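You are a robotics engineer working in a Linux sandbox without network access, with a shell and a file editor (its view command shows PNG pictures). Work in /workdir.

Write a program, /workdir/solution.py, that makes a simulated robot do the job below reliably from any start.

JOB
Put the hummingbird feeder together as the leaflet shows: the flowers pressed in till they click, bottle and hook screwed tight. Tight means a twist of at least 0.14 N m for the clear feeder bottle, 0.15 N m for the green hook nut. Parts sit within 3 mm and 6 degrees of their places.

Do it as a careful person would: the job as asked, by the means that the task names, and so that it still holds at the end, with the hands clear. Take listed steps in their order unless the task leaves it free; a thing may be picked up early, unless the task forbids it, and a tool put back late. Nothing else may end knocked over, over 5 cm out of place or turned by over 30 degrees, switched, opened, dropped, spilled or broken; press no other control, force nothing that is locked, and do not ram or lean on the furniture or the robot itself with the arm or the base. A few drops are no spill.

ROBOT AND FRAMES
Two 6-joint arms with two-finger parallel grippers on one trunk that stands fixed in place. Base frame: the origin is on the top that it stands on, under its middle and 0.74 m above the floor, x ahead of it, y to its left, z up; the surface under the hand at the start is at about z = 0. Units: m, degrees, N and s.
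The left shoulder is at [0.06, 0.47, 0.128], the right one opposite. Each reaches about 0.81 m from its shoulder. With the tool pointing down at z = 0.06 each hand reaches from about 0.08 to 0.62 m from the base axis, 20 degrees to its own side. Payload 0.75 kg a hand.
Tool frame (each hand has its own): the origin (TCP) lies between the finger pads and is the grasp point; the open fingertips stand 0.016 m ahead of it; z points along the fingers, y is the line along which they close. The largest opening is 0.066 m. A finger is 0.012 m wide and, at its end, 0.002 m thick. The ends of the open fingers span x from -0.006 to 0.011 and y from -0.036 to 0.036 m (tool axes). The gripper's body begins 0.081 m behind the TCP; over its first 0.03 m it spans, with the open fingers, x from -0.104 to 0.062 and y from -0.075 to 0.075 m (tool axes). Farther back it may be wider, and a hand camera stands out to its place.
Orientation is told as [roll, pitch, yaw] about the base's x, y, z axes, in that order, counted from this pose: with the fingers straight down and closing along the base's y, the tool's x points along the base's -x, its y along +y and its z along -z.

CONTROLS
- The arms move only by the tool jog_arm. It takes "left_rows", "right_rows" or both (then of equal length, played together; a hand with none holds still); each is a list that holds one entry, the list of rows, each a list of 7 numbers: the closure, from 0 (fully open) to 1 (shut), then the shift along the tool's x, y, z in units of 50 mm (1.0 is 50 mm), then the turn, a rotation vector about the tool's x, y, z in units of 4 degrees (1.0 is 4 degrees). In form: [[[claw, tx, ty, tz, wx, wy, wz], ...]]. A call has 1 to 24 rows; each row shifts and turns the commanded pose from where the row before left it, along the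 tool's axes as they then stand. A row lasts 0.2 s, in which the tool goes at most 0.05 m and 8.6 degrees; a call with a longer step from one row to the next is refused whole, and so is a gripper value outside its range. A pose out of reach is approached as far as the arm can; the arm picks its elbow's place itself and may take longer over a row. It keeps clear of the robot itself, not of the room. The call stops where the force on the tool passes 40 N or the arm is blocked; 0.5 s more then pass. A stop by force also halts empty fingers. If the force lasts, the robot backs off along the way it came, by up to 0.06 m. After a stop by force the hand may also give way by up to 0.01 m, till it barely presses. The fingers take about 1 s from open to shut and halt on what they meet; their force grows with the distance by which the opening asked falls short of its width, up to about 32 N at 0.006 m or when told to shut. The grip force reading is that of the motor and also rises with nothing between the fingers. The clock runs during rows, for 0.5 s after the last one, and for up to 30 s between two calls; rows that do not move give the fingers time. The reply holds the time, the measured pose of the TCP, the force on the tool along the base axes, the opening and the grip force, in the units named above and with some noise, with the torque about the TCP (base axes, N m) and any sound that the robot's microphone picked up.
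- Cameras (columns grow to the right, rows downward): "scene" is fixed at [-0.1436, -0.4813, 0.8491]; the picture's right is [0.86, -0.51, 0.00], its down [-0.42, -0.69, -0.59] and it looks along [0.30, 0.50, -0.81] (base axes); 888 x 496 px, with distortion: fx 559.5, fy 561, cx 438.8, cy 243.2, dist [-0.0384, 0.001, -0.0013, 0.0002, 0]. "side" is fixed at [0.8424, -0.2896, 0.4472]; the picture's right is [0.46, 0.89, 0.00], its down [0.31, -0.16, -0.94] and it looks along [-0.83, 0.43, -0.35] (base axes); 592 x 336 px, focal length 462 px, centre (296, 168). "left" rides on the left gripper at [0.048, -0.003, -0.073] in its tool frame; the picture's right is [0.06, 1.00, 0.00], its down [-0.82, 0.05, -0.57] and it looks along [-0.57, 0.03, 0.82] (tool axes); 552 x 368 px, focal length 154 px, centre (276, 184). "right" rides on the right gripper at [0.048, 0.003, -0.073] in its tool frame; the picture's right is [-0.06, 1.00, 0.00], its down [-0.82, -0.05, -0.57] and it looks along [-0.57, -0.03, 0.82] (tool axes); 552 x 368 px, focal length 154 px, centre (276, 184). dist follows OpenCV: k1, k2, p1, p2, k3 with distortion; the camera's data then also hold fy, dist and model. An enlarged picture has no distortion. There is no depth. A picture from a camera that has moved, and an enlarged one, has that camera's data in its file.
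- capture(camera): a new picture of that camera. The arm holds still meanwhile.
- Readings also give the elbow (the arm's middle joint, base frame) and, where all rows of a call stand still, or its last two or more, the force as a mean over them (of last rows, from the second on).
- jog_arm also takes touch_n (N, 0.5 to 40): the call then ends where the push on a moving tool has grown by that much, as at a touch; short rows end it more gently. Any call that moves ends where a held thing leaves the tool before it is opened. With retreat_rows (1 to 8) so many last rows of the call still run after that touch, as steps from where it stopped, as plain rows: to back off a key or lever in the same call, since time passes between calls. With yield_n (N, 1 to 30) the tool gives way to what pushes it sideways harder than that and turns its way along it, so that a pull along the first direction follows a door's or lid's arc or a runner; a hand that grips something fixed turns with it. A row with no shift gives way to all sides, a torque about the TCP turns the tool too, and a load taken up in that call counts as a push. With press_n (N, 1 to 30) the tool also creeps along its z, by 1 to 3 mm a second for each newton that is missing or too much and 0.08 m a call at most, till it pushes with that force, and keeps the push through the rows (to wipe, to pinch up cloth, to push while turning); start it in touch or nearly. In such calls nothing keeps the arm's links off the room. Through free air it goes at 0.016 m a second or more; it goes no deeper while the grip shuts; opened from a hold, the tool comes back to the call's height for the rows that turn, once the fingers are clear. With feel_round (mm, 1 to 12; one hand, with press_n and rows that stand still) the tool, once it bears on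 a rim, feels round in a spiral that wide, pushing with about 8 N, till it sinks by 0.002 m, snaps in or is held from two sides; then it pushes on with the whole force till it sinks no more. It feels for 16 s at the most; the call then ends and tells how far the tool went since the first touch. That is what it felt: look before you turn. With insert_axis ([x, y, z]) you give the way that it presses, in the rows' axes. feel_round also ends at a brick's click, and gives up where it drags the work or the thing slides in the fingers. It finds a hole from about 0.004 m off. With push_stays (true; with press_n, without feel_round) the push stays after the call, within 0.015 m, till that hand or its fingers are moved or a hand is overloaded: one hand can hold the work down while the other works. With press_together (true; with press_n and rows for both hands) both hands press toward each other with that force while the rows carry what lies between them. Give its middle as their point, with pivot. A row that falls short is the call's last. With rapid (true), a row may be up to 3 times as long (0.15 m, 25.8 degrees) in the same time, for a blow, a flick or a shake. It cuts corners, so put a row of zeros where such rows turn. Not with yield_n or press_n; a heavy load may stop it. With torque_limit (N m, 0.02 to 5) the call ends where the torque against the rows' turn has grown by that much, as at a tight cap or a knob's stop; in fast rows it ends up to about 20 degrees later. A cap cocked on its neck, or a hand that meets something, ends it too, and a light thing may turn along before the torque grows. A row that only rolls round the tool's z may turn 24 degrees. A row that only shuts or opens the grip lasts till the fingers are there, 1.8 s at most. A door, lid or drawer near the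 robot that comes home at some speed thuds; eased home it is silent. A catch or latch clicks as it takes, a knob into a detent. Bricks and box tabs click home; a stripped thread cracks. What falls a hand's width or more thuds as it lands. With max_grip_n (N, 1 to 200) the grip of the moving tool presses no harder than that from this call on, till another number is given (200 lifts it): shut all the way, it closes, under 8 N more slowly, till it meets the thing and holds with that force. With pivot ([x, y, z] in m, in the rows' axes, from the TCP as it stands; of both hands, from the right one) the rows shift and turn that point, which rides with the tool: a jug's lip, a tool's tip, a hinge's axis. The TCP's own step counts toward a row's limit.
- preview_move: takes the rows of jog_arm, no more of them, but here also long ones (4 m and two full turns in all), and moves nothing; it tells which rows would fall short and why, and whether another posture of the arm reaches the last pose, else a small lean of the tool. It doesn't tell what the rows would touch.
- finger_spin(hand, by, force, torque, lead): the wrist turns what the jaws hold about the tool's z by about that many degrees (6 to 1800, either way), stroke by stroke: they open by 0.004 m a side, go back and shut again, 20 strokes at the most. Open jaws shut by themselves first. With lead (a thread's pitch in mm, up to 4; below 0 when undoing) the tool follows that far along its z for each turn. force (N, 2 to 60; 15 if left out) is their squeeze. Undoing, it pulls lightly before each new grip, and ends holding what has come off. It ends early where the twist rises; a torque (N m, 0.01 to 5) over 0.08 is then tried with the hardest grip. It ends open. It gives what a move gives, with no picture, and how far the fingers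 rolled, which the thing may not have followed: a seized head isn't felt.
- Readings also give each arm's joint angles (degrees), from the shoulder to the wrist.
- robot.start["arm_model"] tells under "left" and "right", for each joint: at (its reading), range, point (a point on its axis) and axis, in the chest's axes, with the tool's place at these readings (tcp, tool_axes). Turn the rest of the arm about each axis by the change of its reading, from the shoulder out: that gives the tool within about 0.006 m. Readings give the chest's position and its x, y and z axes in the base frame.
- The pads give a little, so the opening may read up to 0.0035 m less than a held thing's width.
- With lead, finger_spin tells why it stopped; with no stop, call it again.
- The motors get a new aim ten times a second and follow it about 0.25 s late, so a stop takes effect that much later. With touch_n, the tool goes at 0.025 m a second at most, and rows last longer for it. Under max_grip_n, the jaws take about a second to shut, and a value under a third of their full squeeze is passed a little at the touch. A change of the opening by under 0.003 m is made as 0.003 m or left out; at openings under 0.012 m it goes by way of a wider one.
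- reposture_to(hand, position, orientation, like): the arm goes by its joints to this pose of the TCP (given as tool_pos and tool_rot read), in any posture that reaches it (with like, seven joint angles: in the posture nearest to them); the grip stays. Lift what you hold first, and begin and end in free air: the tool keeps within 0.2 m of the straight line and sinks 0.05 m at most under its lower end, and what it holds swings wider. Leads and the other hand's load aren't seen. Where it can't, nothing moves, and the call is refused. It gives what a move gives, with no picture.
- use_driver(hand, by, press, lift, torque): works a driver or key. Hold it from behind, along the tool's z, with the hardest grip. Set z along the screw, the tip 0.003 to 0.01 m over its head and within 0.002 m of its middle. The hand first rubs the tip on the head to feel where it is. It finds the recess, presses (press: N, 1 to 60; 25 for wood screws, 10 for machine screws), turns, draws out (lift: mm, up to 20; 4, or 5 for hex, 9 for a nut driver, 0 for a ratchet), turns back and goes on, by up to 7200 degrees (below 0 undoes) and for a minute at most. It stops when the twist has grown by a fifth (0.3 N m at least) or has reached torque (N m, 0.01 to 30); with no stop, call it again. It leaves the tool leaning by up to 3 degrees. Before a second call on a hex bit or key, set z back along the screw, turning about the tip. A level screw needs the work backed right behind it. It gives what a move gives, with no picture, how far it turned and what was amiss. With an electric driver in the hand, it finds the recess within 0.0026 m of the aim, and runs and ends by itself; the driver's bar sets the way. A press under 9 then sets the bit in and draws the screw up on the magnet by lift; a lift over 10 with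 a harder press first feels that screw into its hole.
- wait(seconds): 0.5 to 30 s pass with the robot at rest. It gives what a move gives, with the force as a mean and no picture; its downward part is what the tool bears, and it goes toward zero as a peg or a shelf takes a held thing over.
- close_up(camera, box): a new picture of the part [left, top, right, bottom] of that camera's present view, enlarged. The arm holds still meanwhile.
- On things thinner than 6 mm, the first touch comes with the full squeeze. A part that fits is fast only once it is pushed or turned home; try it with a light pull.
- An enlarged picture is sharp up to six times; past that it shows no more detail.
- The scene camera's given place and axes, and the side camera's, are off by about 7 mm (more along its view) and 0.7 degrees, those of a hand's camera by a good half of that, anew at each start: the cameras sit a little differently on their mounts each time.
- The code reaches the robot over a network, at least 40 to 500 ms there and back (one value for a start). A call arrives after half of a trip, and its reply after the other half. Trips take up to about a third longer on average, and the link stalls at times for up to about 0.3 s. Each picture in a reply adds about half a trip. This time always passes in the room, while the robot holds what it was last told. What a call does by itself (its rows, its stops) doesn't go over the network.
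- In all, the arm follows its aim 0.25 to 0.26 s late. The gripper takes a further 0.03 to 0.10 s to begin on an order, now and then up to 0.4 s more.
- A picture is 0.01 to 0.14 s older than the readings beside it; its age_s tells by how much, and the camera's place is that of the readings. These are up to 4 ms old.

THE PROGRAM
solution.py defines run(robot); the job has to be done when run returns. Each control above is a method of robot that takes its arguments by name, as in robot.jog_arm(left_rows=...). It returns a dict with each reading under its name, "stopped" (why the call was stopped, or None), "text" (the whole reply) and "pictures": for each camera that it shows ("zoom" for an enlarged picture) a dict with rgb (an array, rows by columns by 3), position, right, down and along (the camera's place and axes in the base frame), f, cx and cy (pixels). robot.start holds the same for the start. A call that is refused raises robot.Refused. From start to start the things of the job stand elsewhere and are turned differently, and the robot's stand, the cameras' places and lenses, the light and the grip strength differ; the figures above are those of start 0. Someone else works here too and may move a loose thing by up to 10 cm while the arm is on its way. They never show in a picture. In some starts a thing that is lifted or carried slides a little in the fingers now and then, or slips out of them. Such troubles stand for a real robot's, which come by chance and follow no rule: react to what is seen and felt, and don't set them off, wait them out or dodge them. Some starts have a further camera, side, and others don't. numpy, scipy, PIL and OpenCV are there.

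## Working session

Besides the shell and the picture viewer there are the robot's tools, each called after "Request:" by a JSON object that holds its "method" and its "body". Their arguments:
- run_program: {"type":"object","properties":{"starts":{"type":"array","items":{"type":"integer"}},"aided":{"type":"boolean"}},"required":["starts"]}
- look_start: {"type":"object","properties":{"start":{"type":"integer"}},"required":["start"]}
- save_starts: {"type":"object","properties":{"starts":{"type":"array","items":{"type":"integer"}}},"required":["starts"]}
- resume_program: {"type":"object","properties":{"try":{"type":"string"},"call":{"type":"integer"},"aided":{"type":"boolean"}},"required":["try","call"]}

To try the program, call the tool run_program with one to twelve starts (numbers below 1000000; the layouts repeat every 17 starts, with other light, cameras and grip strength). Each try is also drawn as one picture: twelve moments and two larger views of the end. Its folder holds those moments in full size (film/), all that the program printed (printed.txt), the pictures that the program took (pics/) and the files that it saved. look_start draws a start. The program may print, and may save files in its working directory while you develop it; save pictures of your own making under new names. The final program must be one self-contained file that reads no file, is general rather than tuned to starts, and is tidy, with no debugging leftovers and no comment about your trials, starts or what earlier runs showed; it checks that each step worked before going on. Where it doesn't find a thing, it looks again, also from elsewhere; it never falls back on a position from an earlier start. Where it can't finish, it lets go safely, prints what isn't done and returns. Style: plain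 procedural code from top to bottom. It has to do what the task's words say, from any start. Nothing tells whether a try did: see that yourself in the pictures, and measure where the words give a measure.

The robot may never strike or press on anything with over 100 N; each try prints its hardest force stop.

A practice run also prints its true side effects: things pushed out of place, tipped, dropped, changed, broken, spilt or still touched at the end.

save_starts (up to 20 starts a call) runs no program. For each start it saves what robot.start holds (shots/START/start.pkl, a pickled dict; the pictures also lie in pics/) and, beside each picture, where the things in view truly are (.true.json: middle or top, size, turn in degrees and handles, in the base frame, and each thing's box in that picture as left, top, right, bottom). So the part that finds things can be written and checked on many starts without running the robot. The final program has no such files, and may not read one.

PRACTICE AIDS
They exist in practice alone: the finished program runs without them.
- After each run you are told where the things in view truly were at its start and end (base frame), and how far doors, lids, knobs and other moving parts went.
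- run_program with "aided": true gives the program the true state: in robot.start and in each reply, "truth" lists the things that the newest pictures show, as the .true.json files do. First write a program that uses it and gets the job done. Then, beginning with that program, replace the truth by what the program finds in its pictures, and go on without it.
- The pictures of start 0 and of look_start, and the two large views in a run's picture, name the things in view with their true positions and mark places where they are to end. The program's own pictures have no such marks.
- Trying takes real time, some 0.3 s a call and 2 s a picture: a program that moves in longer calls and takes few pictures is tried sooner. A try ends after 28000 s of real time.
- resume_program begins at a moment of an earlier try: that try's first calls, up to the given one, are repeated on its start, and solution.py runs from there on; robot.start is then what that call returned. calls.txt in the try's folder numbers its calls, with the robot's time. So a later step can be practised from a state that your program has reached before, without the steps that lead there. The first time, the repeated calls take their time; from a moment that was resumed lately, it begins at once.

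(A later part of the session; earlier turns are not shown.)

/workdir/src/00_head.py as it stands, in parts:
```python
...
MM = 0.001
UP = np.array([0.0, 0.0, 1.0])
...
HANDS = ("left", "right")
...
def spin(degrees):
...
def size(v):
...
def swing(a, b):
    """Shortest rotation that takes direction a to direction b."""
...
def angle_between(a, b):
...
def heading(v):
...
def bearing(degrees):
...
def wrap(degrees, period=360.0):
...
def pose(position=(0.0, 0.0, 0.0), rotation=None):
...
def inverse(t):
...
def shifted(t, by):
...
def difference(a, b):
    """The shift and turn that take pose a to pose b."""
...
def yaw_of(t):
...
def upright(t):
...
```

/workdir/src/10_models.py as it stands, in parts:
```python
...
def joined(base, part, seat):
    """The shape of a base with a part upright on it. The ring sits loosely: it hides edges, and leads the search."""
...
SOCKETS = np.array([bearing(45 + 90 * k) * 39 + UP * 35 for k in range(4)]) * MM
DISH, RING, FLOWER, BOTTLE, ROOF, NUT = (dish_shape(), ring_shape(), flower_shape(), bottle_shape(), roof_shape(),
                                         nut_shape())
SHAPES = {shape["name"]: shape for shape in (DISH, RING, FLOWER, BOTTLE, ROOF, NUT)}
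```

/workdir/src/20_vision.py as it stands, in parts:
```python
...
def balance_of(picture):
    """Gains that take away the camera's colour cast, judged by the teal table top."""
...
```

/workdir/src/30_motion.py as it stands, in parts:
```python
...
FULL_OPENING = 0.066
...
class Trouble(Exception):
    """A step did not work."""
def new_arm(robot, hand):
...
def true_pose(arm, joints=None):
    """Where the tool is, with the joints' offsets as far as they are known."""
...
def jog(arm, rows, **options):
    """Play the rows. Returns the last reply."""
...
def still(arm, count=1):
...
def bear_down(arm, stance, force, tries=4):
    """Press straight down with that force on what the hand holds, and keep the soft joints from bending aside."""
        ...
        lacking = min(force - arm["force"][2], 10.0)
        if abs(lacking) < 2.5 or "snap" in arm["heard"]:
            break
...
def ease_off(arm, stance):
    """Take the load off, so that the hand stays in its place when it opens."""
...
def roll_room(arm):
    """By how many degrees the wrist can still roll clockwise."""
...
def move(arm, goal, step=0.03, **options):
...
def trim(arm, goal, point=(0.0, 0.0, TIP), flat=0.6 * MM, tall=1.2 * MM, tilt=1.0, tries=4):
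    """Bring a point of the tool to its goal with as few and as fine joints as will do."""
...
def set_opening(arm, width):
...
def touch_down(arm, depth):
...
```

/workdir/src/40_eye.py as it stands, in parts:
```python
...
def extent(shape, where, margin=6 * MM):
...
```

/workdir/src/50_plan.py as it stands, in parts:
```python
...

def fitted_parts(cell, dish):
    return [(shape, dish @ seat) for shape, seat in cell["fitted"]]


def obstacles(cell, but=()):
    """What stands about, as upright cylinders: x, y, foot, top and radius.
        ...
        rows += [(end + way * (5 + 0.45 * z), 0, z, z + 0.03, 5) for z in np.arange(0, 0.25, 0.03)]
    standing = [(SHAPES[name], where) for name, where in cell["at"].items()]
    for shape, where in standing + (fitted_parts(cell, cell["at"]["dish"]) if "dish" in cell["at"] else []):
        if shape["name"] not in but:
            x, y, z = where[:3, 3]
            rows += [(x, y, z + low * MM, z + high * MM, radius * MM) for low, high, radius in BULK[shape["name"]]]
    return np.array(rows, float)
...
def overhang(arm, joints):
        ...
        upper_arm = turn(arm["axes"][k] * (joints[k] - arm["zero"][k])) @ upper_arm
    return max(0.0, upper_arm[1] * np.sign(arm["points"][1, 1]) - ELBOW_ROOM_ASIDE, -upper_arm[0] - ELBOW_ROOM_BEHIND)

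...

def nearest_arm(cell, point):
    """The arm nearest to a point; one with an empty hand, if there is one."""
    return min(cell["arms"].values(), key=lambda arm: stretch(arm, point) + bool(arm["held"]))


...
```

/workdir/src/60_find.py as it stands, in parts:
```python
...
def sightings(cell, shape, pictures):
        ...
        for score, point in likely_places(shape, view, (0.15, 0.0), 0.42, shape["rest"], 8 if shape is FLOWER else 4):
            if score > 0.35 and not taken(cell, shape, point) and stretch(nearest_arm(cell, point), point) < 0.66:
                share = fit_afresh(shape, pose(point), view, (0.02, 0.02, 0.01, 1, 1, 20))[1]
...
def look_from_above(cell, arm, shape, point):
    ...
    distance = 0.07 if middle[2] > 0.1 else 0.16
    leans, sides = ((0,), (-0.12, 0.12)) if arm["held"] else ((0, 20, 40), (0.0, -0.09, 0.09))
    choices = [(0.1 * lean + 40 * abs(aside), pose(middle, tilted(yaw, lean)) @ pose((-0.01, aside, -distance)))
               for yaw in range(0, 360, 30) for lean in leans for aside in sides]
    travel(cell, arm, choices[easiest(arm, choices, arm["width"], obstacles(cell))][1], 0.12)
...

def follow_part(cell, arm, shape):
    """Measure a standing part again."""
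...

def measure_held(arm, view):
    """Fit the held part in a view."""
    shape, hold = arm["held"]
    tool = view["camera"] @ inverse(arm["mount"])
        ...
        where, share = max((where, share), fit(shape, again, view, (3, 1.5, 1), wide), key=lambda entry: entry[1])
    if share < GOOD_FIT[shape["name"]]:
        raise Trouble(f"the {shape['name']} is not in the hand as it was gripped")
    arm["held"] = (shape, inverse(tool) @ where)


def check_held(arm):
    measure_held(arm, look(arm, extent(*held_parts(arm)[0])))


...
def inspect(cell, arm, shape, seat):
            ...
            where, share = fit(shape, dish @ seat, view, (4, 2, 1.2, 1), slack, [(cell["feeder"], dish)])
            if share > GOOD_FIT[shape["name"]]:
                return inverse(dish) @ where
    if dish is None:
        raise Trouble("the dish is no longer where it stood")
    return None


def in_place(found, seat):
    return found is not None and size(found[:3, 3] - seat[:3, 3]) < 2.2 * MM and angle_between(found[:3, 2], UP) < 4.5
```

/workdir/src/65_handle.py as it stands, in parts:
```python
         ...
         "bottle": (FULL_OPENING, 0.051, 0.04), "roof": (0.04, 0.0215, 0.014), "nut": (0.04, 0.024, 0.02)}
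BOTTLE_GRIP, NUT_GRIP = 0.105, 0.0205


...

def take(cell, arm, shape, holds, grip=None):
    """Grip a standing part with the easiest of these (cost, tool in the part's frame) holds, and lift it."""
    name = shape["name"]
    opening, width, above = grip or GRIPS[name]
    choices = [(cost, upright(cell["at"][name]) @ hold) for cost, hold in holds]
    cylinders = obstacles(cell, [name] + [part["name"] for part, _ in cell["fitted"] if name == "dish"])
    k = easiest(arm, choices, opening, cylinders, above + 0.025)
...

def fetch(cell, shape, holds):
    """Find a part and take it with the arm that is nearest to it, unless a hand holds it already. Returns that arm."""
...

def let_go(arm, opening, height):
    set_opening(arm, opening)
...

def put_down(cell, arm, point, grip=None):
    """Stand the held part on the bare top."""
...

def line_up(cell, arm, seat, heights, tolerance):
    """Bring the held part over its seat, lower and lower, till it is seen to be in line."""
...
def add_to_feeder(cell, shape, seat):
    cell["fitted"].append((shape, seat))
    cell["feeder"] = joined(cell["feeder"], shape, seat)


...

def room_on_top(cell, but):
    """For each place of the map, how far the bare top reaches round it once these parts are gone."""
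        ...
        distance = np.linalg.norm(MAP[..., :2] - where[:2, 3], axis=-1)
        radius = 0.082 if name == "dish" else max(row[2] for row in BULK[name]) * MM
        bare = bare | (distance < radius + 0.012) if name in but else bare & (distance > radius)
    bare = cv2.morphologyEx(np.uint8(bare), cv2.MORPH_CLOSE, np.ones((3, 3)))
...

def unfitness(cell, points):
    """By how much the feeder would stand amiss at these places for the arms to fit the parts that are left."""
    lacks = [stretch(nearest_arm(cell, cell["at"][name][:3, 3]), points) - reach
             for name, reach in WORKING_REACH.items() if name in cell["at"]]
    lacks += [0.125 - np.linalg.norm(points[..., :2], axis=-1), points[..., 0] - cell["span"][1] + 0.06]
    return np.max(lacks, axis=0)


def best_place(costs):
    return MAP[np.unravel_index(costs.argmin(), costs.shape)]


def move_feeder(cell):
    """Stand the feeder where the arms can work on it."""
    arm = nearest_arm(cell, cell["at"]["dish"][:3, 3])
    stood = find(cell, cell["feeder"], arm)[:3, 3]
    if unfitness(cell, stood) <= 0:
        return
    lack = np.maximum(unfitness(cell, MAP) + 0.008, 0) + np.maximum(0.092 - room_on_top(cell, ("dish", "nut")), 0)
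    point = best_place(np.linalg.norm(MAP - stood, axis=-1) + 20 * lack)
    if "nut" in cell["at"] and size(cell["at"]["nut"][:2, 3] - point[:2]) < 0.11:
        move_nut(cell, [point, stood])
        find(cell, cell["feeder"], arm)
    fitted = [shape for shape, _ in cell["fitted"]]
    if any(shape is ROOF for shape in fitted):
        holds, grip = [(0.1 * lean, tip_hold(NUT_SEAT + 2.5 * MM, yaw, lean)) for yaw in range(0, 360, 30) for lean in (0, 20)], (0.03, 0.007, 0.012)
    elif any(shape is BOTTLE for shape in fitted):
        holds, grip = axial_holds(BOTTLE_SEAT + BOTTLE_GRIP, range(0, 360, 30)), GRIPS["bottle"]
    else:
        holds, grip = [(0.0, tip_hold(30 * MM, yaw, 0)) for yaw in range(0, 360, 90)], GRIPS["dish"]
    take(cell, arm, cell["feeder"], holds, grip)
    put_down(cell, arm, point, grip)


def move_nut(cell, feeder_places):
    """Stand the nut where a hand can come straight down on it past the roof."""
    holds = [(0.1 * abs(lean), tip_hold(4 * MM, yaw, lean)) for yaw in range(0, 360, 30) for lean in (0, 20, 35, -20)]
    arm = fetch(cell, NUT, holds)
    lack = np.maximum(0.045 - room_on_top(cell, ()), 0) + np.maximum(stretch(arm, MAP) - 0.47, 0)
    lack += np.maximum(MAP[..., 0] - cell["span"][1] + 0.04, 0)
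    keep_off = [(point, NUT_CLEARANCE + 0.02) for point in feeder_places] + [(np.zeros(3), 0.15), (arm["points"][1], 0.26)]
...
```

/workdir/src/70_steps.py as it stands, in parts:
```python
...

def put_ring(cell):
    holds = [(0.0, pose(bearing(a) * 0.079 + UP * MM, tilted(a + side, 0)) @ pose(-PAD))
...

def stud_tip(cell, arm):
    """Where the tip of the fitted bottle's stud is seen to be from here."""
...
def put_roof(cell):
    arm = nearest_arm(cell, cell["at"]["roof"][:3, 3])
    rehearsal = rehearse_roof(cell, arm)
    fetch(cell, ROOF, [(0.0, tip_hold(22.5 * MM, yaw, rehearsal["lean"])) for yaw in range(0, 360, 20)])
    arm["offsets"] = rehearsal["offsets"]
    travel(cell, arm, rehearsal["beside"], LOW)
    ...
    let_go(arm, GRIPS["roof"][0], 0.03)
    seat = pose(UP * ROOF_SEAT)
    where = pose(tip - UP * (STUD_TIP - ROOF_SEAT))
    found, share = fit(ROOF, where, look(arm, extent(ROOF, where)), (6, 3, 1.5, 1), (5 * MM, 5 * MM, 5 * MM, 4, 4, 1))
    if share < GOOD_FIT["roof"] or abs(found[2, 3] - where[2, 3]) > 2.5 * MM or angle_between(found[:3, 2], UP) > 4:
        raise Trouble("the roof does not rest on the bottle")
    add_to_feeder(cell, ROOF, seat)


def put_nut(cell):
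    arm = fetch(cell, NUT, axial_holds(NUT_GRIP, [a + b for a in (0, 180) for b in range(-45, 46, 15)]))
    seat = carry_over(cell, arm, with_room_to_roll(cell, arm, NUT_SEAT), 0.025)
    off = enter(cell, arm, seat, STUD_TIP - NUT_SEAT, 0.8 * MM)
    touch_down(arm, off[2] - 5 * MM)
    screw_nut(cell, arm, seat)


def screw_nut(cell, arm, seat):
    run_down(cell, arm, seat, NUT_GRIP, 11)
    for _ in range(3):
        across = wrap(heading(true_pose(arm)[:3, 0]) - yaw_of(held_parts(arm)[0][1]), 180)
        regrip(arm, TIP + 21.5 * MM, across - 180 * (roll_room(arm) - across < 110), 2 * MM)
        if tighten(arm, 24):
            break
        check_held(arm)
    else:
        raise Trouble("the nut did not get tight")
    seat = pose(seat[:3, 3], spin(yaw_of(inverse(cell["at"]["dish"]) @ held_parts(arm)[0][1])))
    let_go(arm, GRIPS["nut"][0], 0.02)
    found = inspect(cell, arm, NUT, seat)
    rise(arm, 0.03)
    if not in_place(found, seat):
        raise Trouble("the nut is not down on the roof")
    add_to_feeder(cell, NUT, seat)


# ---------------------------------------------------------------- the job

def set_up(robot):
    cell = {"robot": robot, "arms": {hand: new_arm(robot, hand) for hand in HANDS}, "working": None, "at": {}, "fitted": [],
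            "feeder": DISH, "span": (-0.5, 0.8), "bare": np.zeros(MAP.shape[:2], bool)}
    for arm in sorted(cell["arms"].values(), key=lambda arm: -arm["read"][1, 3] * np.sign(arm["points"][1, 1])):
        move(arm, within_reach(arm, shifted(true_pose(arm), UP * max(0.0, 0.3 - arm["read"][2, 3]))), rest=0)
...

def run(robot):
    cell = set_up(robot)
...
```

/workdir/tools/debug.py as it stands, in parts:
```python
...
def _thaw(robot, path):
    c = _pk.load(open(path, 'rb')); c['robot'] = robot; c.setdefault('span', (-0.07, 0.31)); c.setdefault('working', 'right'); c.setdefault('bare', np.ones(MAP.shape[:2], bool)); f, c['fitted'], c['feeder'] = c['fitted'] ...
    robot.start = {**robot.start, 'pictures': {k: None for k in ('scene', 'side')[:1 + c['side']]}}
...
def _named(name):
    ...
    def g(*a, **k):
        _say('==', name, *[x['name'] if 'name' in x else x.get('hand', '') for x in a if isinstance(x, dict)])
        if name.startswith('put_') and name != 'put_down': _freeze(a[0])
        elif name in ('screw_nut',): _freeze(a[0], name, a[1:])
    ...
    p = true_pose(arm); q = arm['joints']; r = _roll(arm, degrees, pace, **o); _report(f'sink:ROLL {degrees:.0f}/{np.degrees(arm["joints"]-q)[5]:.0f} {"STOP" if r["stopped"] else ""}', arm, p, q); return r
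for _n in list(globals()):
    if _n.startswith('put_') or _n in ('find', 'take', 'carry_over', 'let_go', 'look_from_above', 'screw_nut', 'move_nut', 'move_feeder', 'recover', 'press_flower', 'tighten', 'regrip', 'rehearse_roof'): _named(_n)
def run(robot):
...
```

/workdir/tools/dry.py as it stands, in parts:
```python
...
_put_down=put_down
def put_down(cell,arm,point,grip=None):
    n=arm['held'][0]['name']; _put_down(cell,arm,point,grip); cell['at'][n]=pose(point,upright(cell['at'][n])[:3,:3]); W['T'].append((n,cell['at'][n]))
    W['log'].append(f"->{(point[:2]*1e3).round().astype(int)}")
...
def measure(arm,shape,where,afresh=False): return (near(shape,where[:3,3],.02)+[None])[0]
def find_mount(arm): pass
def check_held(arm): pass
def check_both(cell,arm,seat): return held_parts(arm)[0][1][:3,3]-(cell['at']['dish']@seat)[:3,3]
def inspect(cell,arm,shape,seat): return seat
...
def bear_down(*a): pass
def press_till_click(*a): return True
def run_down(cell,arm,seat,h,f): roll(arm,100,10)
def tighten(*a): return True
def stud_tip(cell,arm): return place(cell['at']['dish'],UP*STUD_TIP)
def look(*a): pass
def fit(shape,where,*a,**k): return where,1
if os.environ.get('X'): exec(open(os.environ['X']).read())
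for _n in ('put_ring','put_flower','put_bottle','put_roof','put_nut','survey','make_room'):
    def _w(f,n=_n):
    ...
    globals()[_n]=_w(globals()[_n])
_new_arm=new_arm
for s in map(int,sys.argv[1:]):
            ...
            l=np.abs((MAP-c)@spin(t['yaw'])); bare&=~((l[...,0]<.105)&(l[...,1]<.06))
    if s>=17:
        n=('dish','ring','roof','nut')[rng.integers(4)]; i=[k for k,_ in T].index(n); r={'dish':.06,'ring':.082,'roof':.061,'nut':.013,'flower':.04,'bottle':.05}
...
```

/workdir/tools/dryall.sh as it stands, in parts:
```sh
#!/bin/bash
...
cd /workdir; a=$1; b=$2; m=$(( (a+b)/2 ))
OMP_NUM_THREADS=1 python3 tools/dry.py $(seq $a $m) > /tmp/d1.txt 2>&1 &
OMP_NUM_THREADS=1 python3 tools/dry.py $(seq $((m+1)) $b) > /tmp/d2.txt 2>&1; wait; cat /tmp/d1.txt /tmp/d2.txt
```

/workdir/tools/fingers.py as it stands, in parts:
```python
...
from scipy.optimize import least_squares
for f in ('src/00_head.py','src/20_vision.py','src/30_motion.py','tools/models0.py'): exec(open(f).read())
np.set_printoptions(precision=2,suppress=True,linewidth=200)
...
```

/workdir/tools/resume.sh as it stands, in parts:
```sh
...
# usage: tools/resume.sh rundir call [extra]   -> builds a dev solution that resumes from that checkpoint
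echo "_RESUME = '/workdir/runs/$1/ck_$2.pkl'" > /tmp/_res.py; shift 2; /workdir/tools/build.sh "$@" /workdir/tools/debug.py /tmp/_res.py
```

```bash
cd /workdir && python3 - <<'EOF'
exec(open('tools/ed.py').read())
f='src/60_find.py'
sub(f,'''    leans, sides = ((0,), (-0.12, 0.12)) if arm["held"] else ((0, 20, 40), (0.0, -0.09, 0.09))
''','')
sub(f,'for yaw in range(0, 360, 30) for lean in leans for aside in sides]','for yaw in range(0, 360, 30) for lean in (0, 20, 40) for aside in (0.0, -0.09, 0.09)]')
sub(f,'''            if score > 0.35 and not taken(cell, shape, point) and stretch(nearest_arm(cell, point), point) < 0.66:''',
'''            if score > 0.35 and not taken(cell, shape, point) and stretch(nearest_arm(cell, point, True), point) < 0.6:''')
sub(f,'''    """Fit the held part in a view."""''','''    """Fit the held part in a view. Returns whether it is there."""''')
sub(f,'''    if share < GOOD_FIT[shape["name"]]:
        raise Trouble(f"the {shape['name']} is not in the hand as it was gripped")
    arm["held"] = (shape, inverse(tool) @ where)


def check_held(arm):
    measure_held(arm, look(arm, extent(*held_parts(arm)[0])))
''','''    if share > GOOD_FIT[shape["name"]]:
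        arm["held"] = (shape, inverse(tool) @ where)
    return share > GOOD_FIT[shape["name"]]


def check_held(arm):
    if not any(measure_held(arm, look(arm, extent(*held_parts(arm)[0], margin))) for margin in (6 * MM, 16 * MM)):
        raise Trouble(f"the {arm['held'][0]['name']} is not in the hand as it was gripped")
''')
sub(f,'''    measure_held(arm, view)
    dish = spot(arm, cell["feeder"], cell["at"]["dish"], view)
''','''    if not measure_held(arm, view):
        check_held(arm)
    dish = spot(arm, cell["feeder"], cell["at"]["dish"], view)
    if dish is None:
        dish = measure(arm, cell["feeder"], cell["at"]["dish"], afresh=True)
''')
sub('src/50_plan.py','''def nearest_arm(cell, point):
    """The arm nearest to a point; one with an empty hand, if there is one."""
    return min(cell["arms"].values(), key=lambda arm: stretch(arm, point) + bool(arm["held"]))
''','''def nearest_arm(cell, point, or_busy=False):
    """The arm nearest to a point; unless told otherwise, one with an empty hand."""
    return min(cell["arms"].values(), key=lambda arm: stretch(arm, point) + bool(arm["held"] and not or_busy))
''')
sub('src/50_plan.py','''def fitted_parts(cell, dish):
    return [(shape, dish @ seat) for shape, seat in cell["fitted"]]


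''','')
sub('src/50_plan.py','''    for shape, where in standing + (fitted_parts(cell, cell["at"]["dish"]) if "dish" in cell["at"] else []):
''','''    if "dish" in cell["at"] and "dish" not in but:
        standing += [(shape, cell["at"]["dish"] @ seat) for shape, seat in cell["fitted"]]
    for shape, where in standing:
''')
sub('src/50_plan.py','''def obstacles(cell, but=()):''','''def obstacles(cell, but=None):''')
sub('src/50_plan.py','''    standing = [(SHAPES[name], where) for name, where in cell["at"].items()]
    if "dish" in cell["at"] and "dish" not in but:''','''    standing = [(SHAPES[name], where) for name, where in cell["at"].items() if name != but]
    if "dish" in cell["at"] and but != "dish":''')
sub('src/50_plan.py','''        if shape["name"] not in but:
            x, y, z = where[:3, 3]
            rows += [''','''        x, y, z = where[:3, 3]
        rows += [''')
sub('src/30_motion.py','''        if abs(lacking) < 2.5 or "snap" in arm["heard"]:''','''        if abs(lacking) < 2.5:''')

f='src/65_handle.py'
sub(f,'''obstacles(cell, [name] + [part["name"] for part, _ in cell["fitted"] if name == "dish"])''','obstacles(cell, name)')
between(f,'def fetch(','def let_go(','')
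between(f,'def put_down(','def line_up(','''def put_down(cell, arm, point):
    """Stand the held part on the bare top."""
    shape, hold = arm["held"]
    opening, _, above = arm["gripping"]
    choices = [(0.0, pose(point, spin(yaw)) @ inverse(hold)) for yaw in range(0, 360, 15)]
    goal = choices[easiest(arm, choices, opening, obstacles(cell), 0.03)][1]
    travel(cell, arm, shifted(goal, UP * 0.008), 0.025)
    measure_held(arm, look(arm, extent(*held_parts(arm)[0])))
    touch_down(arm, held_parts(arm)[0][1][2, 3] + 4 * MM)
    ease_off(arm, true_pose(arm))
    cell["at"][shape["name"]] = held_parts(arm)[0][1]
    let_go(arm, opening, above + 0.02)


def aim_over(cell, arm, seat, height, tolerance, tries):
    """Bring the held part that high over its seat (in the dish's frame). Only the ring is turned to suit it."""
    shape, where = held_parts(arm)[0]
    target = shifted(cell["at"]["dish"] @ seat, UP * height)
    if shape is not RING:
        target = pose(target[:3, 3], swing(where[:3, 2], target[:3, 2]) @ where[:3, :3])
    goal, lead = target @ inverse(arm["held"][1]), arm["held"][1][:3, 3]
    if size(target[:3, 3] - where[:3, 3]) > 4 * MM:
        move(arm, goal, step=0.012)
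    trim(arm, goal, lead, flat=tolerance, tall=1.6 * MM, tries=tries)


''')
sub(f,'''    opening, width, above = grip or GRIPS[name]
''','''    opening, width, above = arm["gripping"] = grip or GRIPS[name]
''')
between(f,'def unfitness(',None,'''def unfitness(cell, points):
    """By how much the feeder would stand amiss at these places for the arms to fit the parts that are left."""
    lacks = [0.125 - np.linalg.norm(points[..., :2], axis=-1), points[..., 0] - cell["span"][1] + 0.06]
    for name, reach in WORKING_REACH.items():
        if name in cell["at"] or holder(cell, name):
            lacks.append(stretch(holder(cell, name) or nearest_arm(cell, cell["at"][name][:3, 3], True), points) - reach)
    return np.max(lacks, axis=0)


def best_place(near, lack):
    """The place of the map that lacks least, and is nearest to a point."""
    costs = np.linalg.norm(MAP - near * [1, 1, 0], axis=-1) + 20 * lack
    return MAP[np.unravel_index(costs.argmin(), costs.shape)]


def put_aside(cell, arm, keep_off=()):
    """Stand the held part on a free place near where it was taken, away from these (place, distance) pairs."""
    radius = breadth(cell, arm["held"][0]["name"])
    lack = np.maximum(max(radius + 0.015, 0.045) - room_on_top(cell, ()), 0) + np.maximum(stretch(arm, MAP) - 0.47, 0)
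    lack += np.maximum(MAP[..., 0] - cell["span"][1] + max(radius, 0.04), 0)
    keep_off = [*keep_off, (np.zeros(3), 0.15), (arm["points"][1], 0.26)]
    keep_off += [(cell["at"][name][:3, 3], 0.13) for name in ("bottle", "dish") if name in cell["at"]]
    for point, distance in keep_off:
        lack += np.maximum(distance - np.linalg.norm(MAP[..., :2] - point[:2], axis=-1), 0)
    put_down(cell, arm, best_place(arm["taken_at"][:3, 3], lack))


def can_take(cell, name):
    """Whether a part stands within reach of an empty hand."""
    return name in cell["at"] and stretch(nearest_arm(cell, cell["at"][name][:3, 3]), cell["at"][name][:3, 3]) < 0.57


def move_nut(cell, feeder_places):
    """Stand the nut where a hand can come straight down on it past the roof."""
    holds = [(0.1 * abs(lean), tip_hold(4 * MM, yaw, lean)) for yaw in range(0, 360, 30) for lean in (0, 20, 35, -20)]
    arm = find_to_take(cell, NUT)
    take(cell, arm, NUT, holds)
    put_aside(cell, arm, [(point, NUT_CLEARANCE + 0.02) for point in feeder_places])


def move_feeder(cell):
    """Stand the feeder where the arms can work on it."""
    gone = ("dish", "nut") if can_take(cell, "nut") else ("dish",)
    stood = cell["at"]["dish"][:3, 3]
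    point = best_place(stood, np.maximum(unfitness(cell, MAP) + 0.012, 0) + np.maximum(0.092 - room_on_top(cell, gone), 0))
    if "nut" in gone and size(cell["at"]["nut"][:2, 3] - point[:2]) < 0.11:
        move_nut(cell, [point, stood])
    arm = find_to_take(cell, cell["feeder"])
    if unfitness(cell, cell["at"]["dish"][:3, 3]) < -0.006:
        return
    fitted = [shape["name"] for shape, _ in cell["fitted"]]
    if "roof" in fitted:
        holds = [(0.1 * lean, tip_hold(NUT_SEAT + 2.5 * MM, yaw, lean)) for yaw in range(0, 360, 30) for lean in (0, 20)]
        take(cell, arm, cell["feeder"], holds, STUD_GRIP)
    elif "bottle" in fitted:
        take(cell, arm, cell["feeder"], [(cost, pose(UP * BOTTLE_SEAT) @ hold) for cost, hold in BOTTLE_HOLDS], GRIPS["bottle"])
    else:
        take(cell, arm, cell["feeder"], [(0.0, tip_hold(30 * MM, yaw, 0)) for yaw in range(0, 360, 90)])
    put_down(cell, arm, point)


def make_room(cell):
    """Move the feeder and the nut if they stand amiss for what is left to do. Returns whether they did."""
    far = unfitness(cell, cell["at"]["dish"][:3, 3]) > 0 and can_take(cell, "dish")
    if far:
        move_feeder(cell)
    near = can_take(cell, "nut") and size(cell["at"]["nut"][:2, 3] - cell["at"]["dish"][:2, 3]) < NUT_CLEARANCE
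    if near:
        move_nut(cell, [cell["at"]["dish"][:3, 3]])
    return far or near


def fetch(cell, shape, holds):
    """Find a part and take it, unless a hand holds it already, with room made to fit it. Returns the arm that has it."""
    arm = holder(cell, shape["name"])
    if arm:
        make_room(cell)
        return call_up(cell, arm)
    arm = find_to_take(cell, shape)
    if make_room(cell):
        arm = find_to_take(cell, shape)
    take(cell, arm, shape, holds)
    return arm
''')
sub(f,'''def room_on_top(cell, but):''','''def breadth(cell, name):
    return max(row[2] for row in BULK["ring" if name == "dish" and cell["fitted"] else name]) * MM


def room_on_top(cell, but):''')
sub(f,'''        radius = 0.082 if name == "dish" else max(row[2] for row in BULK[name]) * MM
''','''        radius = breadth(cell, name)
''')
sub(f,'''BOTTLE_GRIP, NUT_GRIP = 0.105, 0.0205
''','''STUD_GRIP = (0.03, 0.007, 0.012)
BOTTLE_GRIP, NUT_GRIP = 0.105, 0.0205
''')
sub(f,'''def take(cell,''','''BOTTLE_HOLDS = [(0.1 * abs(lean - 15), tip_hold(0.1, yaw, lean)) for yaw in range(0, 360, 15) for lean in (0, 15, 30, 45)]


def take(cell,''')
sub('src/60_find.py','def follow_part(','''def find_to_take(cell, shape):
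    """Find a standing part with the empty hand that is nearest to it. Returns that arm."""
    arm = nearest_arm(cell, find(cell, shape)[:3, 3])
    if arm["hand"] != cell["working"]:
        find(cell, shape, arm)
    return call_up(cell, arm)


def follow_part(''')

f='src/70_steps.py'
between(f,'def put_ring(','def stud_tip(','''def note_loose(cell, arm):
    """Note that the held part is on the feeder now, and where, so that it is not lifted again."""
    cell["loose"] = inverse(cell["at"]["dish"]) @ held_parts(arm)[0][1]


def see_loose(cell, arm, shape):
    """Look at the part that was let go on the feeder. Returns its pose in the dish's frame."""
    cell["loose"] = inspect(cell, arm, shape, upright(cell["loose"]))
    if cell["loose"] is None:
        cell["at"][shape["name"]] = pose(cell["at"]["dish"][:3, 3])
        raise Trouble(f"the {shape['name']} is not on the feeder")
    return cell["loose"]


def confirm(cell, arm, shape, position):
    """Count the part that was let go on the feeder as fitted, if it is seen to sit at that position."""
    found = see_loose(cell, arm, shape)
    if size(found[:3, 3] - position) > 2.2 * MM or angle_between(found[:3, 2], UP) > 4.5:
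        raise Trouble(f"the {shape['name']} is not down in its place")
    add_to_feeder(cell, shape, pose(position, spin(yaw_of(found))))


def put_ring(cell):
    if cell["loose"] is not None:
        cell["at"]["ring"], cell["loose"] = cell["at"]["dish"] @ cell["loose"], None
    holds = [(0.0, pose(bearing(a) * 0.079 + UP * MM, tilted(a + side, 0)) @ pose(-PAD))
             for a in range(15, 360, 30) for side in (90, -90)]
    arm = fetch(cell, RING, holds)
    seat = carry_over(cell, arm, [(0.0, pose(UP * RING_SEAT, spin(90 * k))) for k in range(4)], 0.055)
    off = line_up(cell, arm, seat, [0.036, 0.024, 0.011, 0.004], 1.0 * MM)
    if off[2] > 0.011:
        raise Trouble("the ring did not go down over the dish")
    touch_down(arm, off[2])
    ease_off(arm, true_pose(arm))
    cell["loose"] = seat
    let_go(arm, 0.014, 0.06)
    confirm(cell, arm, RING, seat[:3, 3])


def press_till_click(arm, forces):
    """Press harder and harder till a click is heard."""
    stance = true_pose(arm)
    for force in forces:
        if "snap" not in arm["heard"]:
            bear_down(arm, stance, force, 1)
    ease_off(arm, stance)


def press_flower(cell, arm):
    """Press the flower that stands in its socket home with the shut fingertips."""
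    holds = [tip_hold(0.023, yaw, 0) for yaw in range(0, 360, 30)]
    where = upright(cell["at"]["dish"] @ cell["loose"])
    hold = holds[easiest(arm, [(0.0, where @ hold) for hold in holds], 0.0, obstacles(cell), 0.02)]
    travel(cell, arm, shifted(where @ hold, UP * 0.012), LOW)
    goal = upright(cell["at"]["dish"] @ see_loose(cell, arm, FLOWER)) @ hold
    set_opening(arm, 0.0)
    move(arm, goal, step=0.008)
    trim(arm, goal, PAD, 1.2 * MM, 2 * MM)
    touch_down(arm, 0.009)
    press_till_click(arm, (10, 15, 20, 24, 27, 30, 32, 32))
    rise(arm, 0.03)
    set_opening(arm, GRIPS["flower"][0])


def put_flower(cell):
    position = SOCKETS[len(cell["fitted"]) - 1] - UP * FLOWER_DEPTH
    if cell["loose"] is None:
        holds = [(0.12 * abs(lean), tip_hold(9.8 * MM, yaw, lean))
                 for yaw in range(18, 360, 36) for lean in (0, 10, -10, 20, -20)]
        arm = fetch(cell, FLOWER, holds)
        if len(cell["fitted"]) < 4:
            cell["at"]["flower"] = arm["taken_at"]
        seat = carry_over(cell, arm, [(0.0, pose(position, spin(yaw))) for yaw in range(0, 360, 15)], 0.03)
        arm["heard"] = ""
        off = enter(cell, arm, seat, FLOWER_DEPTH, 0.8 * MM)
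        note_loose(cell, arm)
        cell["loose"][:3, 3] = position
        touch_down(arm, off[2])
        press_till_click(arm, (9, 9, 14, 16))
        let_go(arm, 0.036, 0.03)
    arm = cell["arms"][cell["working"]]
    if "snap" not in arm["heard"] or see_loose(cell, arm, FLOWER)[2, 3] > position[2] + 2 * MM:
        arm["heard"] = ""
        press_flower(cell, arm)
    if "snap" not in arm["heard"]:
        press_flower(cell, arm)
    confirm(cell, arm, FLOWER, position)


def grip_loose(cell, shape, height):
    """Grip the part that is loose on the feeder along its axis. Returns the arm."""
    arm = cell["arms"][cell["working"]]
    if not arm["held"]:
        found = see_loose(cell, arm, shape)
        arm["held"] = (shape, inverse(true_pose(arm)) @ cell["at"]["dish"] @ found)
    regrip(arm, height)
    return arm


def put_bottle(cell):
    seat = pose(UP * BOTTLE_SEAT)
    if cell["loose"] is None:
        arm = fetch(cell, BOTTLE, BOTTLE_HOLDS)
        carry_over(cell, arm, [(0.0, seat @ pose(rotation=spin(yaw))) for yaw in range(0, 360, 15)], 0.035)
        off = enter(cell, arm, seat, COLLAR_TOP - BOTTLE_SEAT, 0.9 * MM)
        note_loose(cell, arm)
        touch_down(arm, off[2] - 4 * MM)
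        ease_off(arm, true_pose(arm))
    arm = grip_loose(cell, BOTTLE, BOTTLE_GRIP)
    check_both(cell, arm, seat)
    run_down(cell, arm, seat, BOTTLE_GRIP, 14)
    if roll_room(arm) < 70:
        regrip(arm, BOTTLE_GRIP, -180)
    if not tighten(arm, 18):
        raise Trouble("the bottle did not get tight")
    cell["loose"] = seat
    let_go(arm, FULL_OPENING, 0.08)
    confirm(cell, arm, BOTTLE, seat[:3, 3])


''')
sub(f,'''    arm = nearest_arm(cell, cell["at"]["roof"][:3, 3])
    rehearsal = rehearse_roof(cell, arm)
    fetch(cell, ROOF, [(0.0, tip_hold(22.5 * MM, yaw, rehearsal["lean"])) for yaw in range(0, 360, 20)])
''','''    if holder(cell, "roof"):
        put_aside(cell, call_up(cell, holder(cell, "roof")))
    make_room(cell)
    arm = nearest_arm(cell, cell["at"]["roof"][:3, 3])
    rehearsal = rehearse_roof(cell, arm)
    find(cell, ROOF, arm)
    take(cell, call_up(cell, arm), ROOF, [(0.0, tip_hold(22.5 * MM, yaw, rehearsal["lean"])) for yaw in range(0, 360, 20)])
''')
between(f,'''    seat = pose(UP * ROOF_SEAT)
    where = pose(tip''',None,'''    where = pose(tip - UP * (STUD_TIP - ROOF_SEAT))
    for _ in range(3):
        found, share = fit(ROOF, where, look(arm, extent(ROOF, where)), (6, 3, 1.5, 1), (5 * MM, 5 * MM, 5 * MM, 4, 4, 1))
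        if share > GOOD_FIT["roof"] and abs(found[2, 3] - where[2, 3]) < 3 * MM and angle_between(found[:3, 2], UP) < 5:
            add_to_feeder(cell, ROOF, pose(UP * ROOF_SEAT))
            return
        rise(arm, 0.015)
    cell["at"]["roof"] = pose(tip * [1, 1, 0])
    raise Trouble("the roof does not rest on the bottle")


def put_nut(cell):
    seat = pose(UP * NUT_SEAT)
    if cell["loose"] is None:
        arm = fetch(cell, NUT, axial_holds(NUT_GRIP, [a + b for a in (0, 180) for b in range(-45, 46, 15)]))
        carry_over(cell, arm, with_room_to_roll(cell, arm, NUT_SEAT), 0.025)
        off = enter(cell, arm, seat, STUD_TIP - NUT_SEAT, 0.8 * MM)
        note_loose(cell, arm)
        touch_down(arm, off[2] - 5 * MM)
    else:
        arm = grip_loose(cell, NUT, NUT_GRIP)
    run_down(cell, arm, seat, NUT_GRIP, 11)
    across = wrap(heading(true_pose(arm)[:3, 0]) - yaw_of(held_parts(arm)[0][1]), 180)
    regrip(arm, HOOK_GRIP, across - 180 * (roll_room(arm) - across < 90), 2 * MM)
    tight = tighten(arm, 24)
    note_loose(cell, arm)
    cell["loose"][:3, 3] = seat[:3, 3]
    let_go(arm, GRIPS["nut"][0], 0.02)
    if not tight:
        raise Trouble("the nut did not get tight")
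    confirm(cell, arm, NUT, seat[:3, 3])


# ---------------------------------------------------------------- the job

STEPS = ([("ring", put_ring)] + [("flower", put_flower)] * 4
         + [("bottle", put_bottle), ("roof", put_roof), ("nut", put_nut)])


def set_up(cell):
    """Get the arms out of the cameras' way, the outer one first, and learn how their own cameras sit and see."""
    for arm in sorted(cell["arms"].values(), key=lambda arm: -arm["read"][1, 3] * np.sign(arm["points"][1, 1])):
        move(arm, within_reach(arm, shifted(true_pose(arm), UP * max(0.0, 0.3 - arm["read"][2, 3]))), rest=0)
        park(cell, arm)
        arm["balance"] = balance_of(cell["robot"].capture(camera=arm["hand"])["pictures"][arm["hand"]])
        if not any(find_mount(arm) for _ in range(3)):
            print(f"The {arm['hand']} camera does not show its fingertips clearly.")


def survey(cell):
    """Find the parts, and how far forward and back they stand."""
    set_up(cell)
    pictures = fixed_pictures(cell)
    for shape in (DISH, RING, ROOF, FLOWER, NUT, BOTTLE):
        for point in sightings(cell, shape, pictures)[:1]:
            cell["at"][shape["name"]] = pose(point)
    ends = [where[0, 3] + way * (breadth(cell, name) + 0.02) for name, where in cell["at"].items() for way in (-1, 1)]
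    cell["span"] = (min(ends + [-0.05]), max(ends + [0.28]))
    if "flower" in cell["at"]:
        cell["at"].setdefault("bottle", cell["at"]["flower"])
    for shape in (BOTTLE, RING, ROOF, NUT, DISH):
        if shape["name"] not in cell["at"] or shape["name"] in ("bottle", "nut", "dish"):
            find(cell, shape, cell["arms"].get(cell["working"]))
    cell["surveyed"] = True
    make_room(cell)


def get_clear(cell):
    """Draw the working hand back. It lets go of a part that is on the feeder already."""
    arm = cell["arms"].get(cell["working"])
    if not arm:
        return
    jog(arm, still(arm, 2))
    if arm["held"] and cell["loose"] is not None:
        ease_off(arm, true_pose(arm))
        note_loose(cell, arm)
        let_go(arm, GRIPS[arm["held"][0]["name"]][0], GRIPS[arm["held"][0]["name"]][2])
    elif arm["held"] and arm["width"] < arm["held_width"] - 3 * MM:
        cell["at"][arm["held"][0]["name"]] = pose(held_parts(arm)[0][1][:3, 3] * [1, 1, 0])
        let_go(arm, 0.03, 0.04)
    elif cell["loose"] is None:
        if not arm["held"]:
            set_opening(arm, max(arm["width"], 0.03))
        rise(arm, 0.04)


def recover(cell, wanted):
    """After a failure: get clear, see where the feeder is, and put down any part but the wanted one."""
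    get_clear(cell)
    if holder(cell, "dish"):
        put_down(cell, holder(cell, "dish"), holder(cell, "dish")["taken_at"][:3, 3] * [1, 1, 0])
    if cell["surveyed"] and cell["loose"] is None:
        arm = cell["arms"].get(cell["working"])
        find(cell, cell["feeder"], arm if arm and not arm["held"] else None)
    for arm in cell["arms"].values():
        if arm["held"] and arm["held"][0]["name"] != wanted:
            put_aside(cell, call_up(cell, arm))


def leave(cell):
    """Put down whatever a hand still holds, and take the hands away."""
    if len(cell["fitted"]) < len(STEPS):
        get_clear(cell)
    for arm in cell["arms"].values():
        if arm["held"]:
            put_aside(cell, call_up(cell, arm))
    if cell["working"]:
        rise(cell["arms"][cell["working"]], 0.03)
        park(cell, cell["arms"][cell["working"]])


def succeeds(action, cell, *details):
    try:
        action(cell, *details)
        return True
    except (Trouble, cell["robot"].Refused) as trouble:
        print(f"Trouble: {trouble}.")
        return False


def assemble(cell):
    failures = 0
    while len(cell["fitted"]) < len(STEPS) and failures < 5:
        name, step = STEPS[len(cell["fitted"])] if cell["surveyed"] else (None, survey)
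        worked = (failures == 0 or succeeds(recover, cell, name)) and succeeds(step, cell)
        failures = 0 if worked else failures + 1
    for _ in range(3):
        if succeeds(leave, cell):
            break
    left = [name for name, _ in STEPS[len(cell["fitted"]):]]
    print("Not fitted: " + ", ".join(left) + "." if left else "The feeder is put together.")


def run(robot):
    assemble({"robot": robot, "arms": {hand: new_arm(robot, hand) for hand in HANDS}, "working": None, "surveyed": False,
              "at": {}, "fitted": [], "loose": None, "feeder": DISH, "span": (-0.5, 0.8),
              "bare": np.zeros(MAP.shape[:2], bool)})
''')
sub('src/65_handle.py','BOTTLE_GRIP, NUT_GRIP = 0.105, 0.0205','BOTTLE_GRIP, NUT_GRIP, HOOK_GRIP = 0.105, 0.0205, 0.0375')
sub('src/65_handle.py','''    cell["feeder"] = joined(cell["feeder"], shape, seat)
''','''    cell.update(feeder=joined(cell["feeder"], shape, seat), loose=None)
''')
between('src/60_find.py','def in_place(',None,'')
s=open('src/60_find.py').read().rstrip()+'\n'; open('src/60_find.py','w').write(s)

# dev tools
f='tools/debug.py'
sub(f,"for _n in list(globals()):\n    if _n.startswith('put_') or","for _n in list(globals()):\n    if _n.startswith('put_') or _n in ('get_clear', 'find_to_take') or")
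sub(f,"def run(robot):","""STEPS = [(n, globals()[f.__name__]) for n, f in STEPS]
_measure_held = measure_held
def measure_held(arm, view):
    h = arm['held'][1]; ok = _measure_held(arm, view); d = difference(h, arm['held'][1])
    if not ok or size(d[:3]) > 2.5 * MM or size(d[3:] - h[:3, 2] * (d[3:] @ h[:3, 2])) > .06: _say('   SLIDE', arm['held'][0]['name'], ok, d[:3] * 1e3, np.degrees(d[3:]), f"w {arm['width']*1e3:.1f}", _sys._getframe(2).f_code.co_name)
    return ok
def run(robot):""")
sub(f,"name != 'put_down': _freeze","name not in ('put_down', 'put_aside'): _freeze")
sub(f,"c.setdefault('span'","c.setdefault('surveyed', True); c.setdefault('loose', None); c.setdefault('span'")
f='tools/dry.py'
sub(f,"def put_down(cell,arm,point,grip=None):\n    n=arm['held'][0]['name']; _put_down(cell,arm,point,grip)","def put_down(cell,arm,point):\n    n=arm['held'][0]['name']; _put_down(cell,arm,point)")
sub(f,"def find_mount(arm): pass","def find_mount(arm): return True\ndef measure_held(*a): return True")
sub(f,"def press_till_click(*a): return True","def press_till_click(arm,f): arm['heard']='snap' if len(f)>5 or not os.environ.get('P') else ''")
sub(f,"def check_both(cell,arm,seat): return","""def disturb(n):
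    rng=W['rng']; T=W['T']; i=[k for k,_ in T].index(n); r={'dish':.082 if W['cell']['fitted'] else .06,'ring':.082,'roof':.061,'nut':.013,'flower':.04,'bottle':.05}
    for _ in range(200):
        t=shifted(T[i][1],bearing(rng.uniform(0,360))*rng.uniform(.05,.1))
        if size(t[:2,3])>r[n]+.055 and -.09+r[n]<t[0,3]<.35-r[n] and all(size(t[:2,3]-u[:2,3])>r[n]+r[m]+.005 for m,u in T if m!=n): T[i]=(n,t); break
    W['log'].append(f"[{n} moved {(T[i][1][:2,3]*1e3).round().astype(int)}]")
def _dish(cell):
    if W.get('when')==len(cell['fitted']) and cell['loose'] is None and W['step']!='survey': W['when']=None; disturb('dish')
    if not near(DISH,cell['at']['dish'][:3,3],.02): raise Trouble('dish gone')
def check_both(cell,arm,seat):
    _dish(cell); return""")
sub(f,"def stud_tip(cell,arm): return","def stud_tip(cell,arm):\n    if arm['held']: _dish(cell)\n    return")
between(f,"    if s>=17:",None,"""    W.update(T=T,bad={},log=[],rows=0,step='set',bare=bare,cell={'arms':{},'span':(-9,9),'at':{},'fitted':[]},rng=rng,when=None); t0=time.time()
    if 17<=s<170: disturb(('dish','ring','roof','nut')[rng.integers(4)])
    if s>=170: W['when']=(0,1,3,5,6,7)[rng.integers(6)]
    run(R)
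    print(s,*W['log'],'rows',W['rows'],f'{time.time()-t0:.0f}s',{f'{a}:{b}':v for (a,b),v in W['bad'].items()},flush=True)
""")
sub(f,"_new_arm=new_arm","""STEPS=[(n,globals()[f.__name__]) for n,f in STEPS]
_assemble=assemble
def assemble(cell): W['cell']=cell; _assemble(cell)
_print=print
def print(*a,**k):
    if isinstance(a[0],str): W['log'].append('' if 'together' in a[0] else '<'+a[0].replace('Trouble: ','')+'>')
    else: _print(*a,**k)""")
sub(f,"'survey','make_room')","'survey')")
EOF
tools/dryall.sh 0 16 | cut -c1-250
```

```text
0 nut:r0 ->[ 160 -165] rin:l0 flo:r0 flo:r0 flo:r20 flo:r10 bot:r16 roo:l0 nut:r0  rows 1039 3s {}
1 rin:l0 flo:r0 flo:r0 flo:r10 flo:r20 bot:r30 roo:l24 nut:r0  rows 900 4s {}
2 <the right arm has no free way.> <the right arm has no free way.> <the right arm has no free way.> <the right arm has no free way.> <the right arm has no free way.> <Not fitted: ring, flower, flower, flower, flower, bottle, roof, nut.> rows 128 3s 
3 dis:l0 ->[155  20] nut:r0 ->[ 215 -145] rin:l0 flo:r0 flo:r10 flo:r20 flo:r0 bot:r30 roo:l0 nut:r0  rows 1180 4s {}
4 dis:l0 ->[155  20] nut:r0 ->[ 145 -155] rin:l0 flo:r0 flo:r0 flo:r10 flo:r10 bot:r30 roo:l0 nut:r0  rows 1178 4s {}
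5 nut:r20 ->[ 280 -115] rin:l0 flo:r0 flo:r0 flo:r10 flo:r10 bot:r45 roo:l0 nut:r0  rows 1118 3s {}
6 nut:l0 ->[  5 215] rin:r0 flo:l0 flo:l10 flo:l10 flo:l0 bot:l16 roo:r24 nut:l0  rows 1009 4s {}
7 nut:r0 ->[ 225 -140] rin:l0 flo:r0 flo:r0 flo:r10 flo:r10 bot:r16 roo:l0 nut:r0  rows 1062 3s {}
8 dis:l0 ->[150  20] rin:l0 flo:r0 flo:r0 flo:r10 flo:r10 bot:r15 roo:l0 nut:r0  rows 1070 3s {}
9 dis:l0 ->[150  20] rin:l0 flo:r0 flo:r0 flo:r10 flo:r10 bot:r15 roo:l0 nut:r0  rows 1145 3s {}
10 nut:r0 ->[ 200 -140] rin:l0 flo:r0 flo:r10 flo:r10 flo:r0 bot:r16 roo:l0 nut:r0  rows 1093 3s {}
11 rin:l0 flo:r0 flo:r10 flo:r10 flo:r0 bot:r16 roo:l0 nut:r0  rows 1007 3s {}
12 dis:l0 ->[140  20] rin:l0 flo:r0 flo:r10 flo:r20 flo:r0 bot:r15 roo:l0 nut:r0  rows 1079 3s {}
13 nut:r0 ->[ 245 -150] rin:l0 flo:r0 flo:r10 flo:r10 flo:r0 bot:r30 roo:l0 nut:r0  rows 1053 4s {}
14 nut:l0 ->[295 110] rin:l0 flo:r0 flo:r0 flo:r20 flo:r20 bot:r30 roo:l0 nut:l0  rows 1014 3s {}
15 dis:l0 ->[140  20] rin:l0 flo:r0 flo:r0 flo:r10 flo:r20 bot:r30 roo:l0 nut:r0  rows 1035 3s {}
16 dis:l0 ->[175  15] rin:l0 flo:r0 flo:r10 flo:r10 flo:r0 bot:r16 roo:l0 nut:r0  rows 1077 3s {}
```

```bash
cd /workdir && cat > /tmp/x.py <<'EOF'
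_ro=risk_of
def risk_of(arm,path,balls,cyl):
    r=_ro(arm,path,balls,cyl)
    if r>.025 and W.setdefault('k',0)<2:
        W['k']+=1; _print('risk',r)
        for q in path: t=true_pose(arm,q); _print(np.degrees(q).round(),(t[:3,3]*1e3).round(),t[:3,2].round(2),round(overhang(arm,q)*1e3),round(crowding(balls,t,cyl)*1e3))
    return r
EOF
X=/tmp/x.py python3 tools/dry.py 2 | cut -c1-120 | tail -32
```

```text
[ 53. -26. 111.  -9. 102.  30.] [ 201. -331.  257.] [ 0.05 -0.18 -0.98] 15 0
[ 57. -27. 111. -10. 102.  33.] [ 193. -327.  256.] [ 0.07 -0.19 -0.98] 18 0
[ 60. -27. 112. -10. 103.  36.] [ 185. -323.  254.] [ 0.09 -0.2  -0.98] 22 0
[ 64. -27. 113. -11. 103.  39.] [ 176. -320.  252.] [ 0.11 -0.21 -0.97] 25 0
[ 67. -27. 113. -12. 103.  42.] [ 168. -317.  251.] [ 0.13 -0.22 -0.97] 29 0
[ 71. -28. 114. -13. 103.  45.] [ 160. -314.  249.] [ 0.15 -0.22 -0.96] 32 0
[ 74. -28. 114. -14. 103.  48.] [ 153. -312.  248.] [ 0.17 -0.23 -0.96] 34 0
[ 78. -28. 115. -14. 104.  52.] [ 145. -311.  246.] [ 0.2  -0.23 -0.95] 37 0
[ 81. -28. 116. -15. 104.  55.] [ 137. -309.  245.] [ 0.22 -0.23 -0.95] 39 0
[ 84. -29. 116. -16. 104.  58.] [ 129. -308.  244.] [ 0.25 -0.23 -0.94] 41 0
[ 88. -29. 117. -17. 104.  61.] [ 122. -307.  242.] [ 0.27 -0.22 -0.94] 42 0
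[ 91. -29. 118. -17. 104.  64.] [ 115. -307.  241.] [ 0.3  -0.21 -0.93] 44 0
[ 95. -29. 118. -18. 104.  67.] [ 107. -307.  240.] [ 0.32 -0.2  -0.92] 45 0
[ 98. -30. 119. -19. 105.  70.] [ 100. -307.  239.] [ 0.35 -0.19 -0.92] 45 0
[102. -30. 119. -20. 105.  73.] [  94. -307.  238.] [ 0.37 -0.18 -0.91] 45 0
[105. -30. 120. -21. 105.  77.] [  87. -308.  236.] [ 0.4  -0.16 -0.9 ] 45 0
[109. -30. 121. -21. 105.  80.] [  80. -309.  235.] [ 0.42 -0.14 -0.9 ] 45 0
[112. -31. 121. -22. 105.  83.] [  74. -310.  235.] [ 0.44 -0.12 -0.89] 44 0
[116. -31. 122. -23. 105.  86.] [  68. -311.  234.] [ 0.46 -0.1  -0.88] 42 0
[119. -31. 123. -24. 106.  89.] [  62. -312.  233.] [ 0.48 -0.07 -0.87] 40 0
[122. -31. 123. -25. 106.  92.] [  56. -314.  232.] [ 0.5  -0.04 -0.86] 38 0
[126. -31. 124. -25. 106.  95.] [  50. -315.  231.] [ 0.52 -0.01 -0.85] 36 0
[129. -32. 125. -26. 106.  98.] [  44. -317.  230.] [ 0.53  0.02 -0.85] 33 0
[133. -32. 125. -27. 106. 102.] [  39. -319.  230.] [ 0.54  0.05 -0.84] 29 0
[136. -32. 126. -28. 107. 105.] [  34. -321.  229.] [ 0.55  0.09 -0.83] 26 0
[140. -32. 126. -29. 107. 108.] [  28. -323.  228.] [ 0.56  0.13 -0.82] 21 0
[143. -33. 127. -29. 107. 111.] [  23. -325.  228.] [ 0.57  0.16 -0.81] 17 0
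[147. -33. 128. -30. 107. 114.] [  18. -327.  227.] [ 0.57  0.2  -0.8 ] 12 0
[150. -33. 128. -31. 107. 117.] [  13. -330.  227.] [ 0.57  0.24 -0.79] 7 0
[153. -33. 129. -32. 107. 120.] [   8. -332.  226.] [ 0.56  0.28 -0.78] 1 0
[157. -34. 130. -33. 108. 123.] [   4. -335.  226.] [ 0.56  0.32 -0.77] 0 0
2 <the right arm has no free way.> <the right arm has no free way.> <the right arm has no free way.> <the right arm has 
```

```bash
cd /workdir && python3 - <<'EOF'
exec(open('tools/ed.py').read())
sub('src/50_plan.py','''    return max(0.0, upper_arm[1] * np.sign(arm["points"][1, 1]) - ELBOW_ROOM_ASIDE, -upper_arm[0] - ELBOW_ROOM_BEHIND)''',
'''    ahead, aside = upper_arm[0], upper_arm[1] * np.sign(arm["points"][1, 1])
    return max(0.0, np.hypot(aside, max(ahead, 0)) * (aside > 0) - ELBOW_ROOM_ASIDE, -ahead - ELBOW_ROOM_BEHIND)''')
EOF
tools/dryall.sh 0 118 > /tmp/all.txt; grep -cE '\{\}$' /tmp/all.txt; grep -E '<|: [0-9]+[,}]|Error' /tmp/all.txt | sed -e 's/flo:[rl][0-9]* //g' | cut -c1-260
```

```text
118
101 [ring moved [ 55 366]] dis:l0 ->[175  15] rin:l1 bot:r16 roo:l0 nut:r0  rows 1106 3s {'put_ring/travel:elbow': 8}
```

```bash
cd /workdir && tools/dryall.sh 170 305 > /tmp/all2.txt; grep -cE '\{\}$' /tmp/all2.txt; sed -e 's/<dish gone.>//' /tmp/all2.txt | grep -E '<|: [0-9]+[,}]|Error'  | sed -e 's/flo:[rl][0-9]* //g' -e 's/ rows.*s {/{/' | cut -c1-300 | head -30
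```

```text
135
205 rin:l0 bot:r30 [dish moved [194  -2]]  <the right arm has no free way.> roo:l0 nut:r0 {'put_bottle/travel:limit': 13}
```

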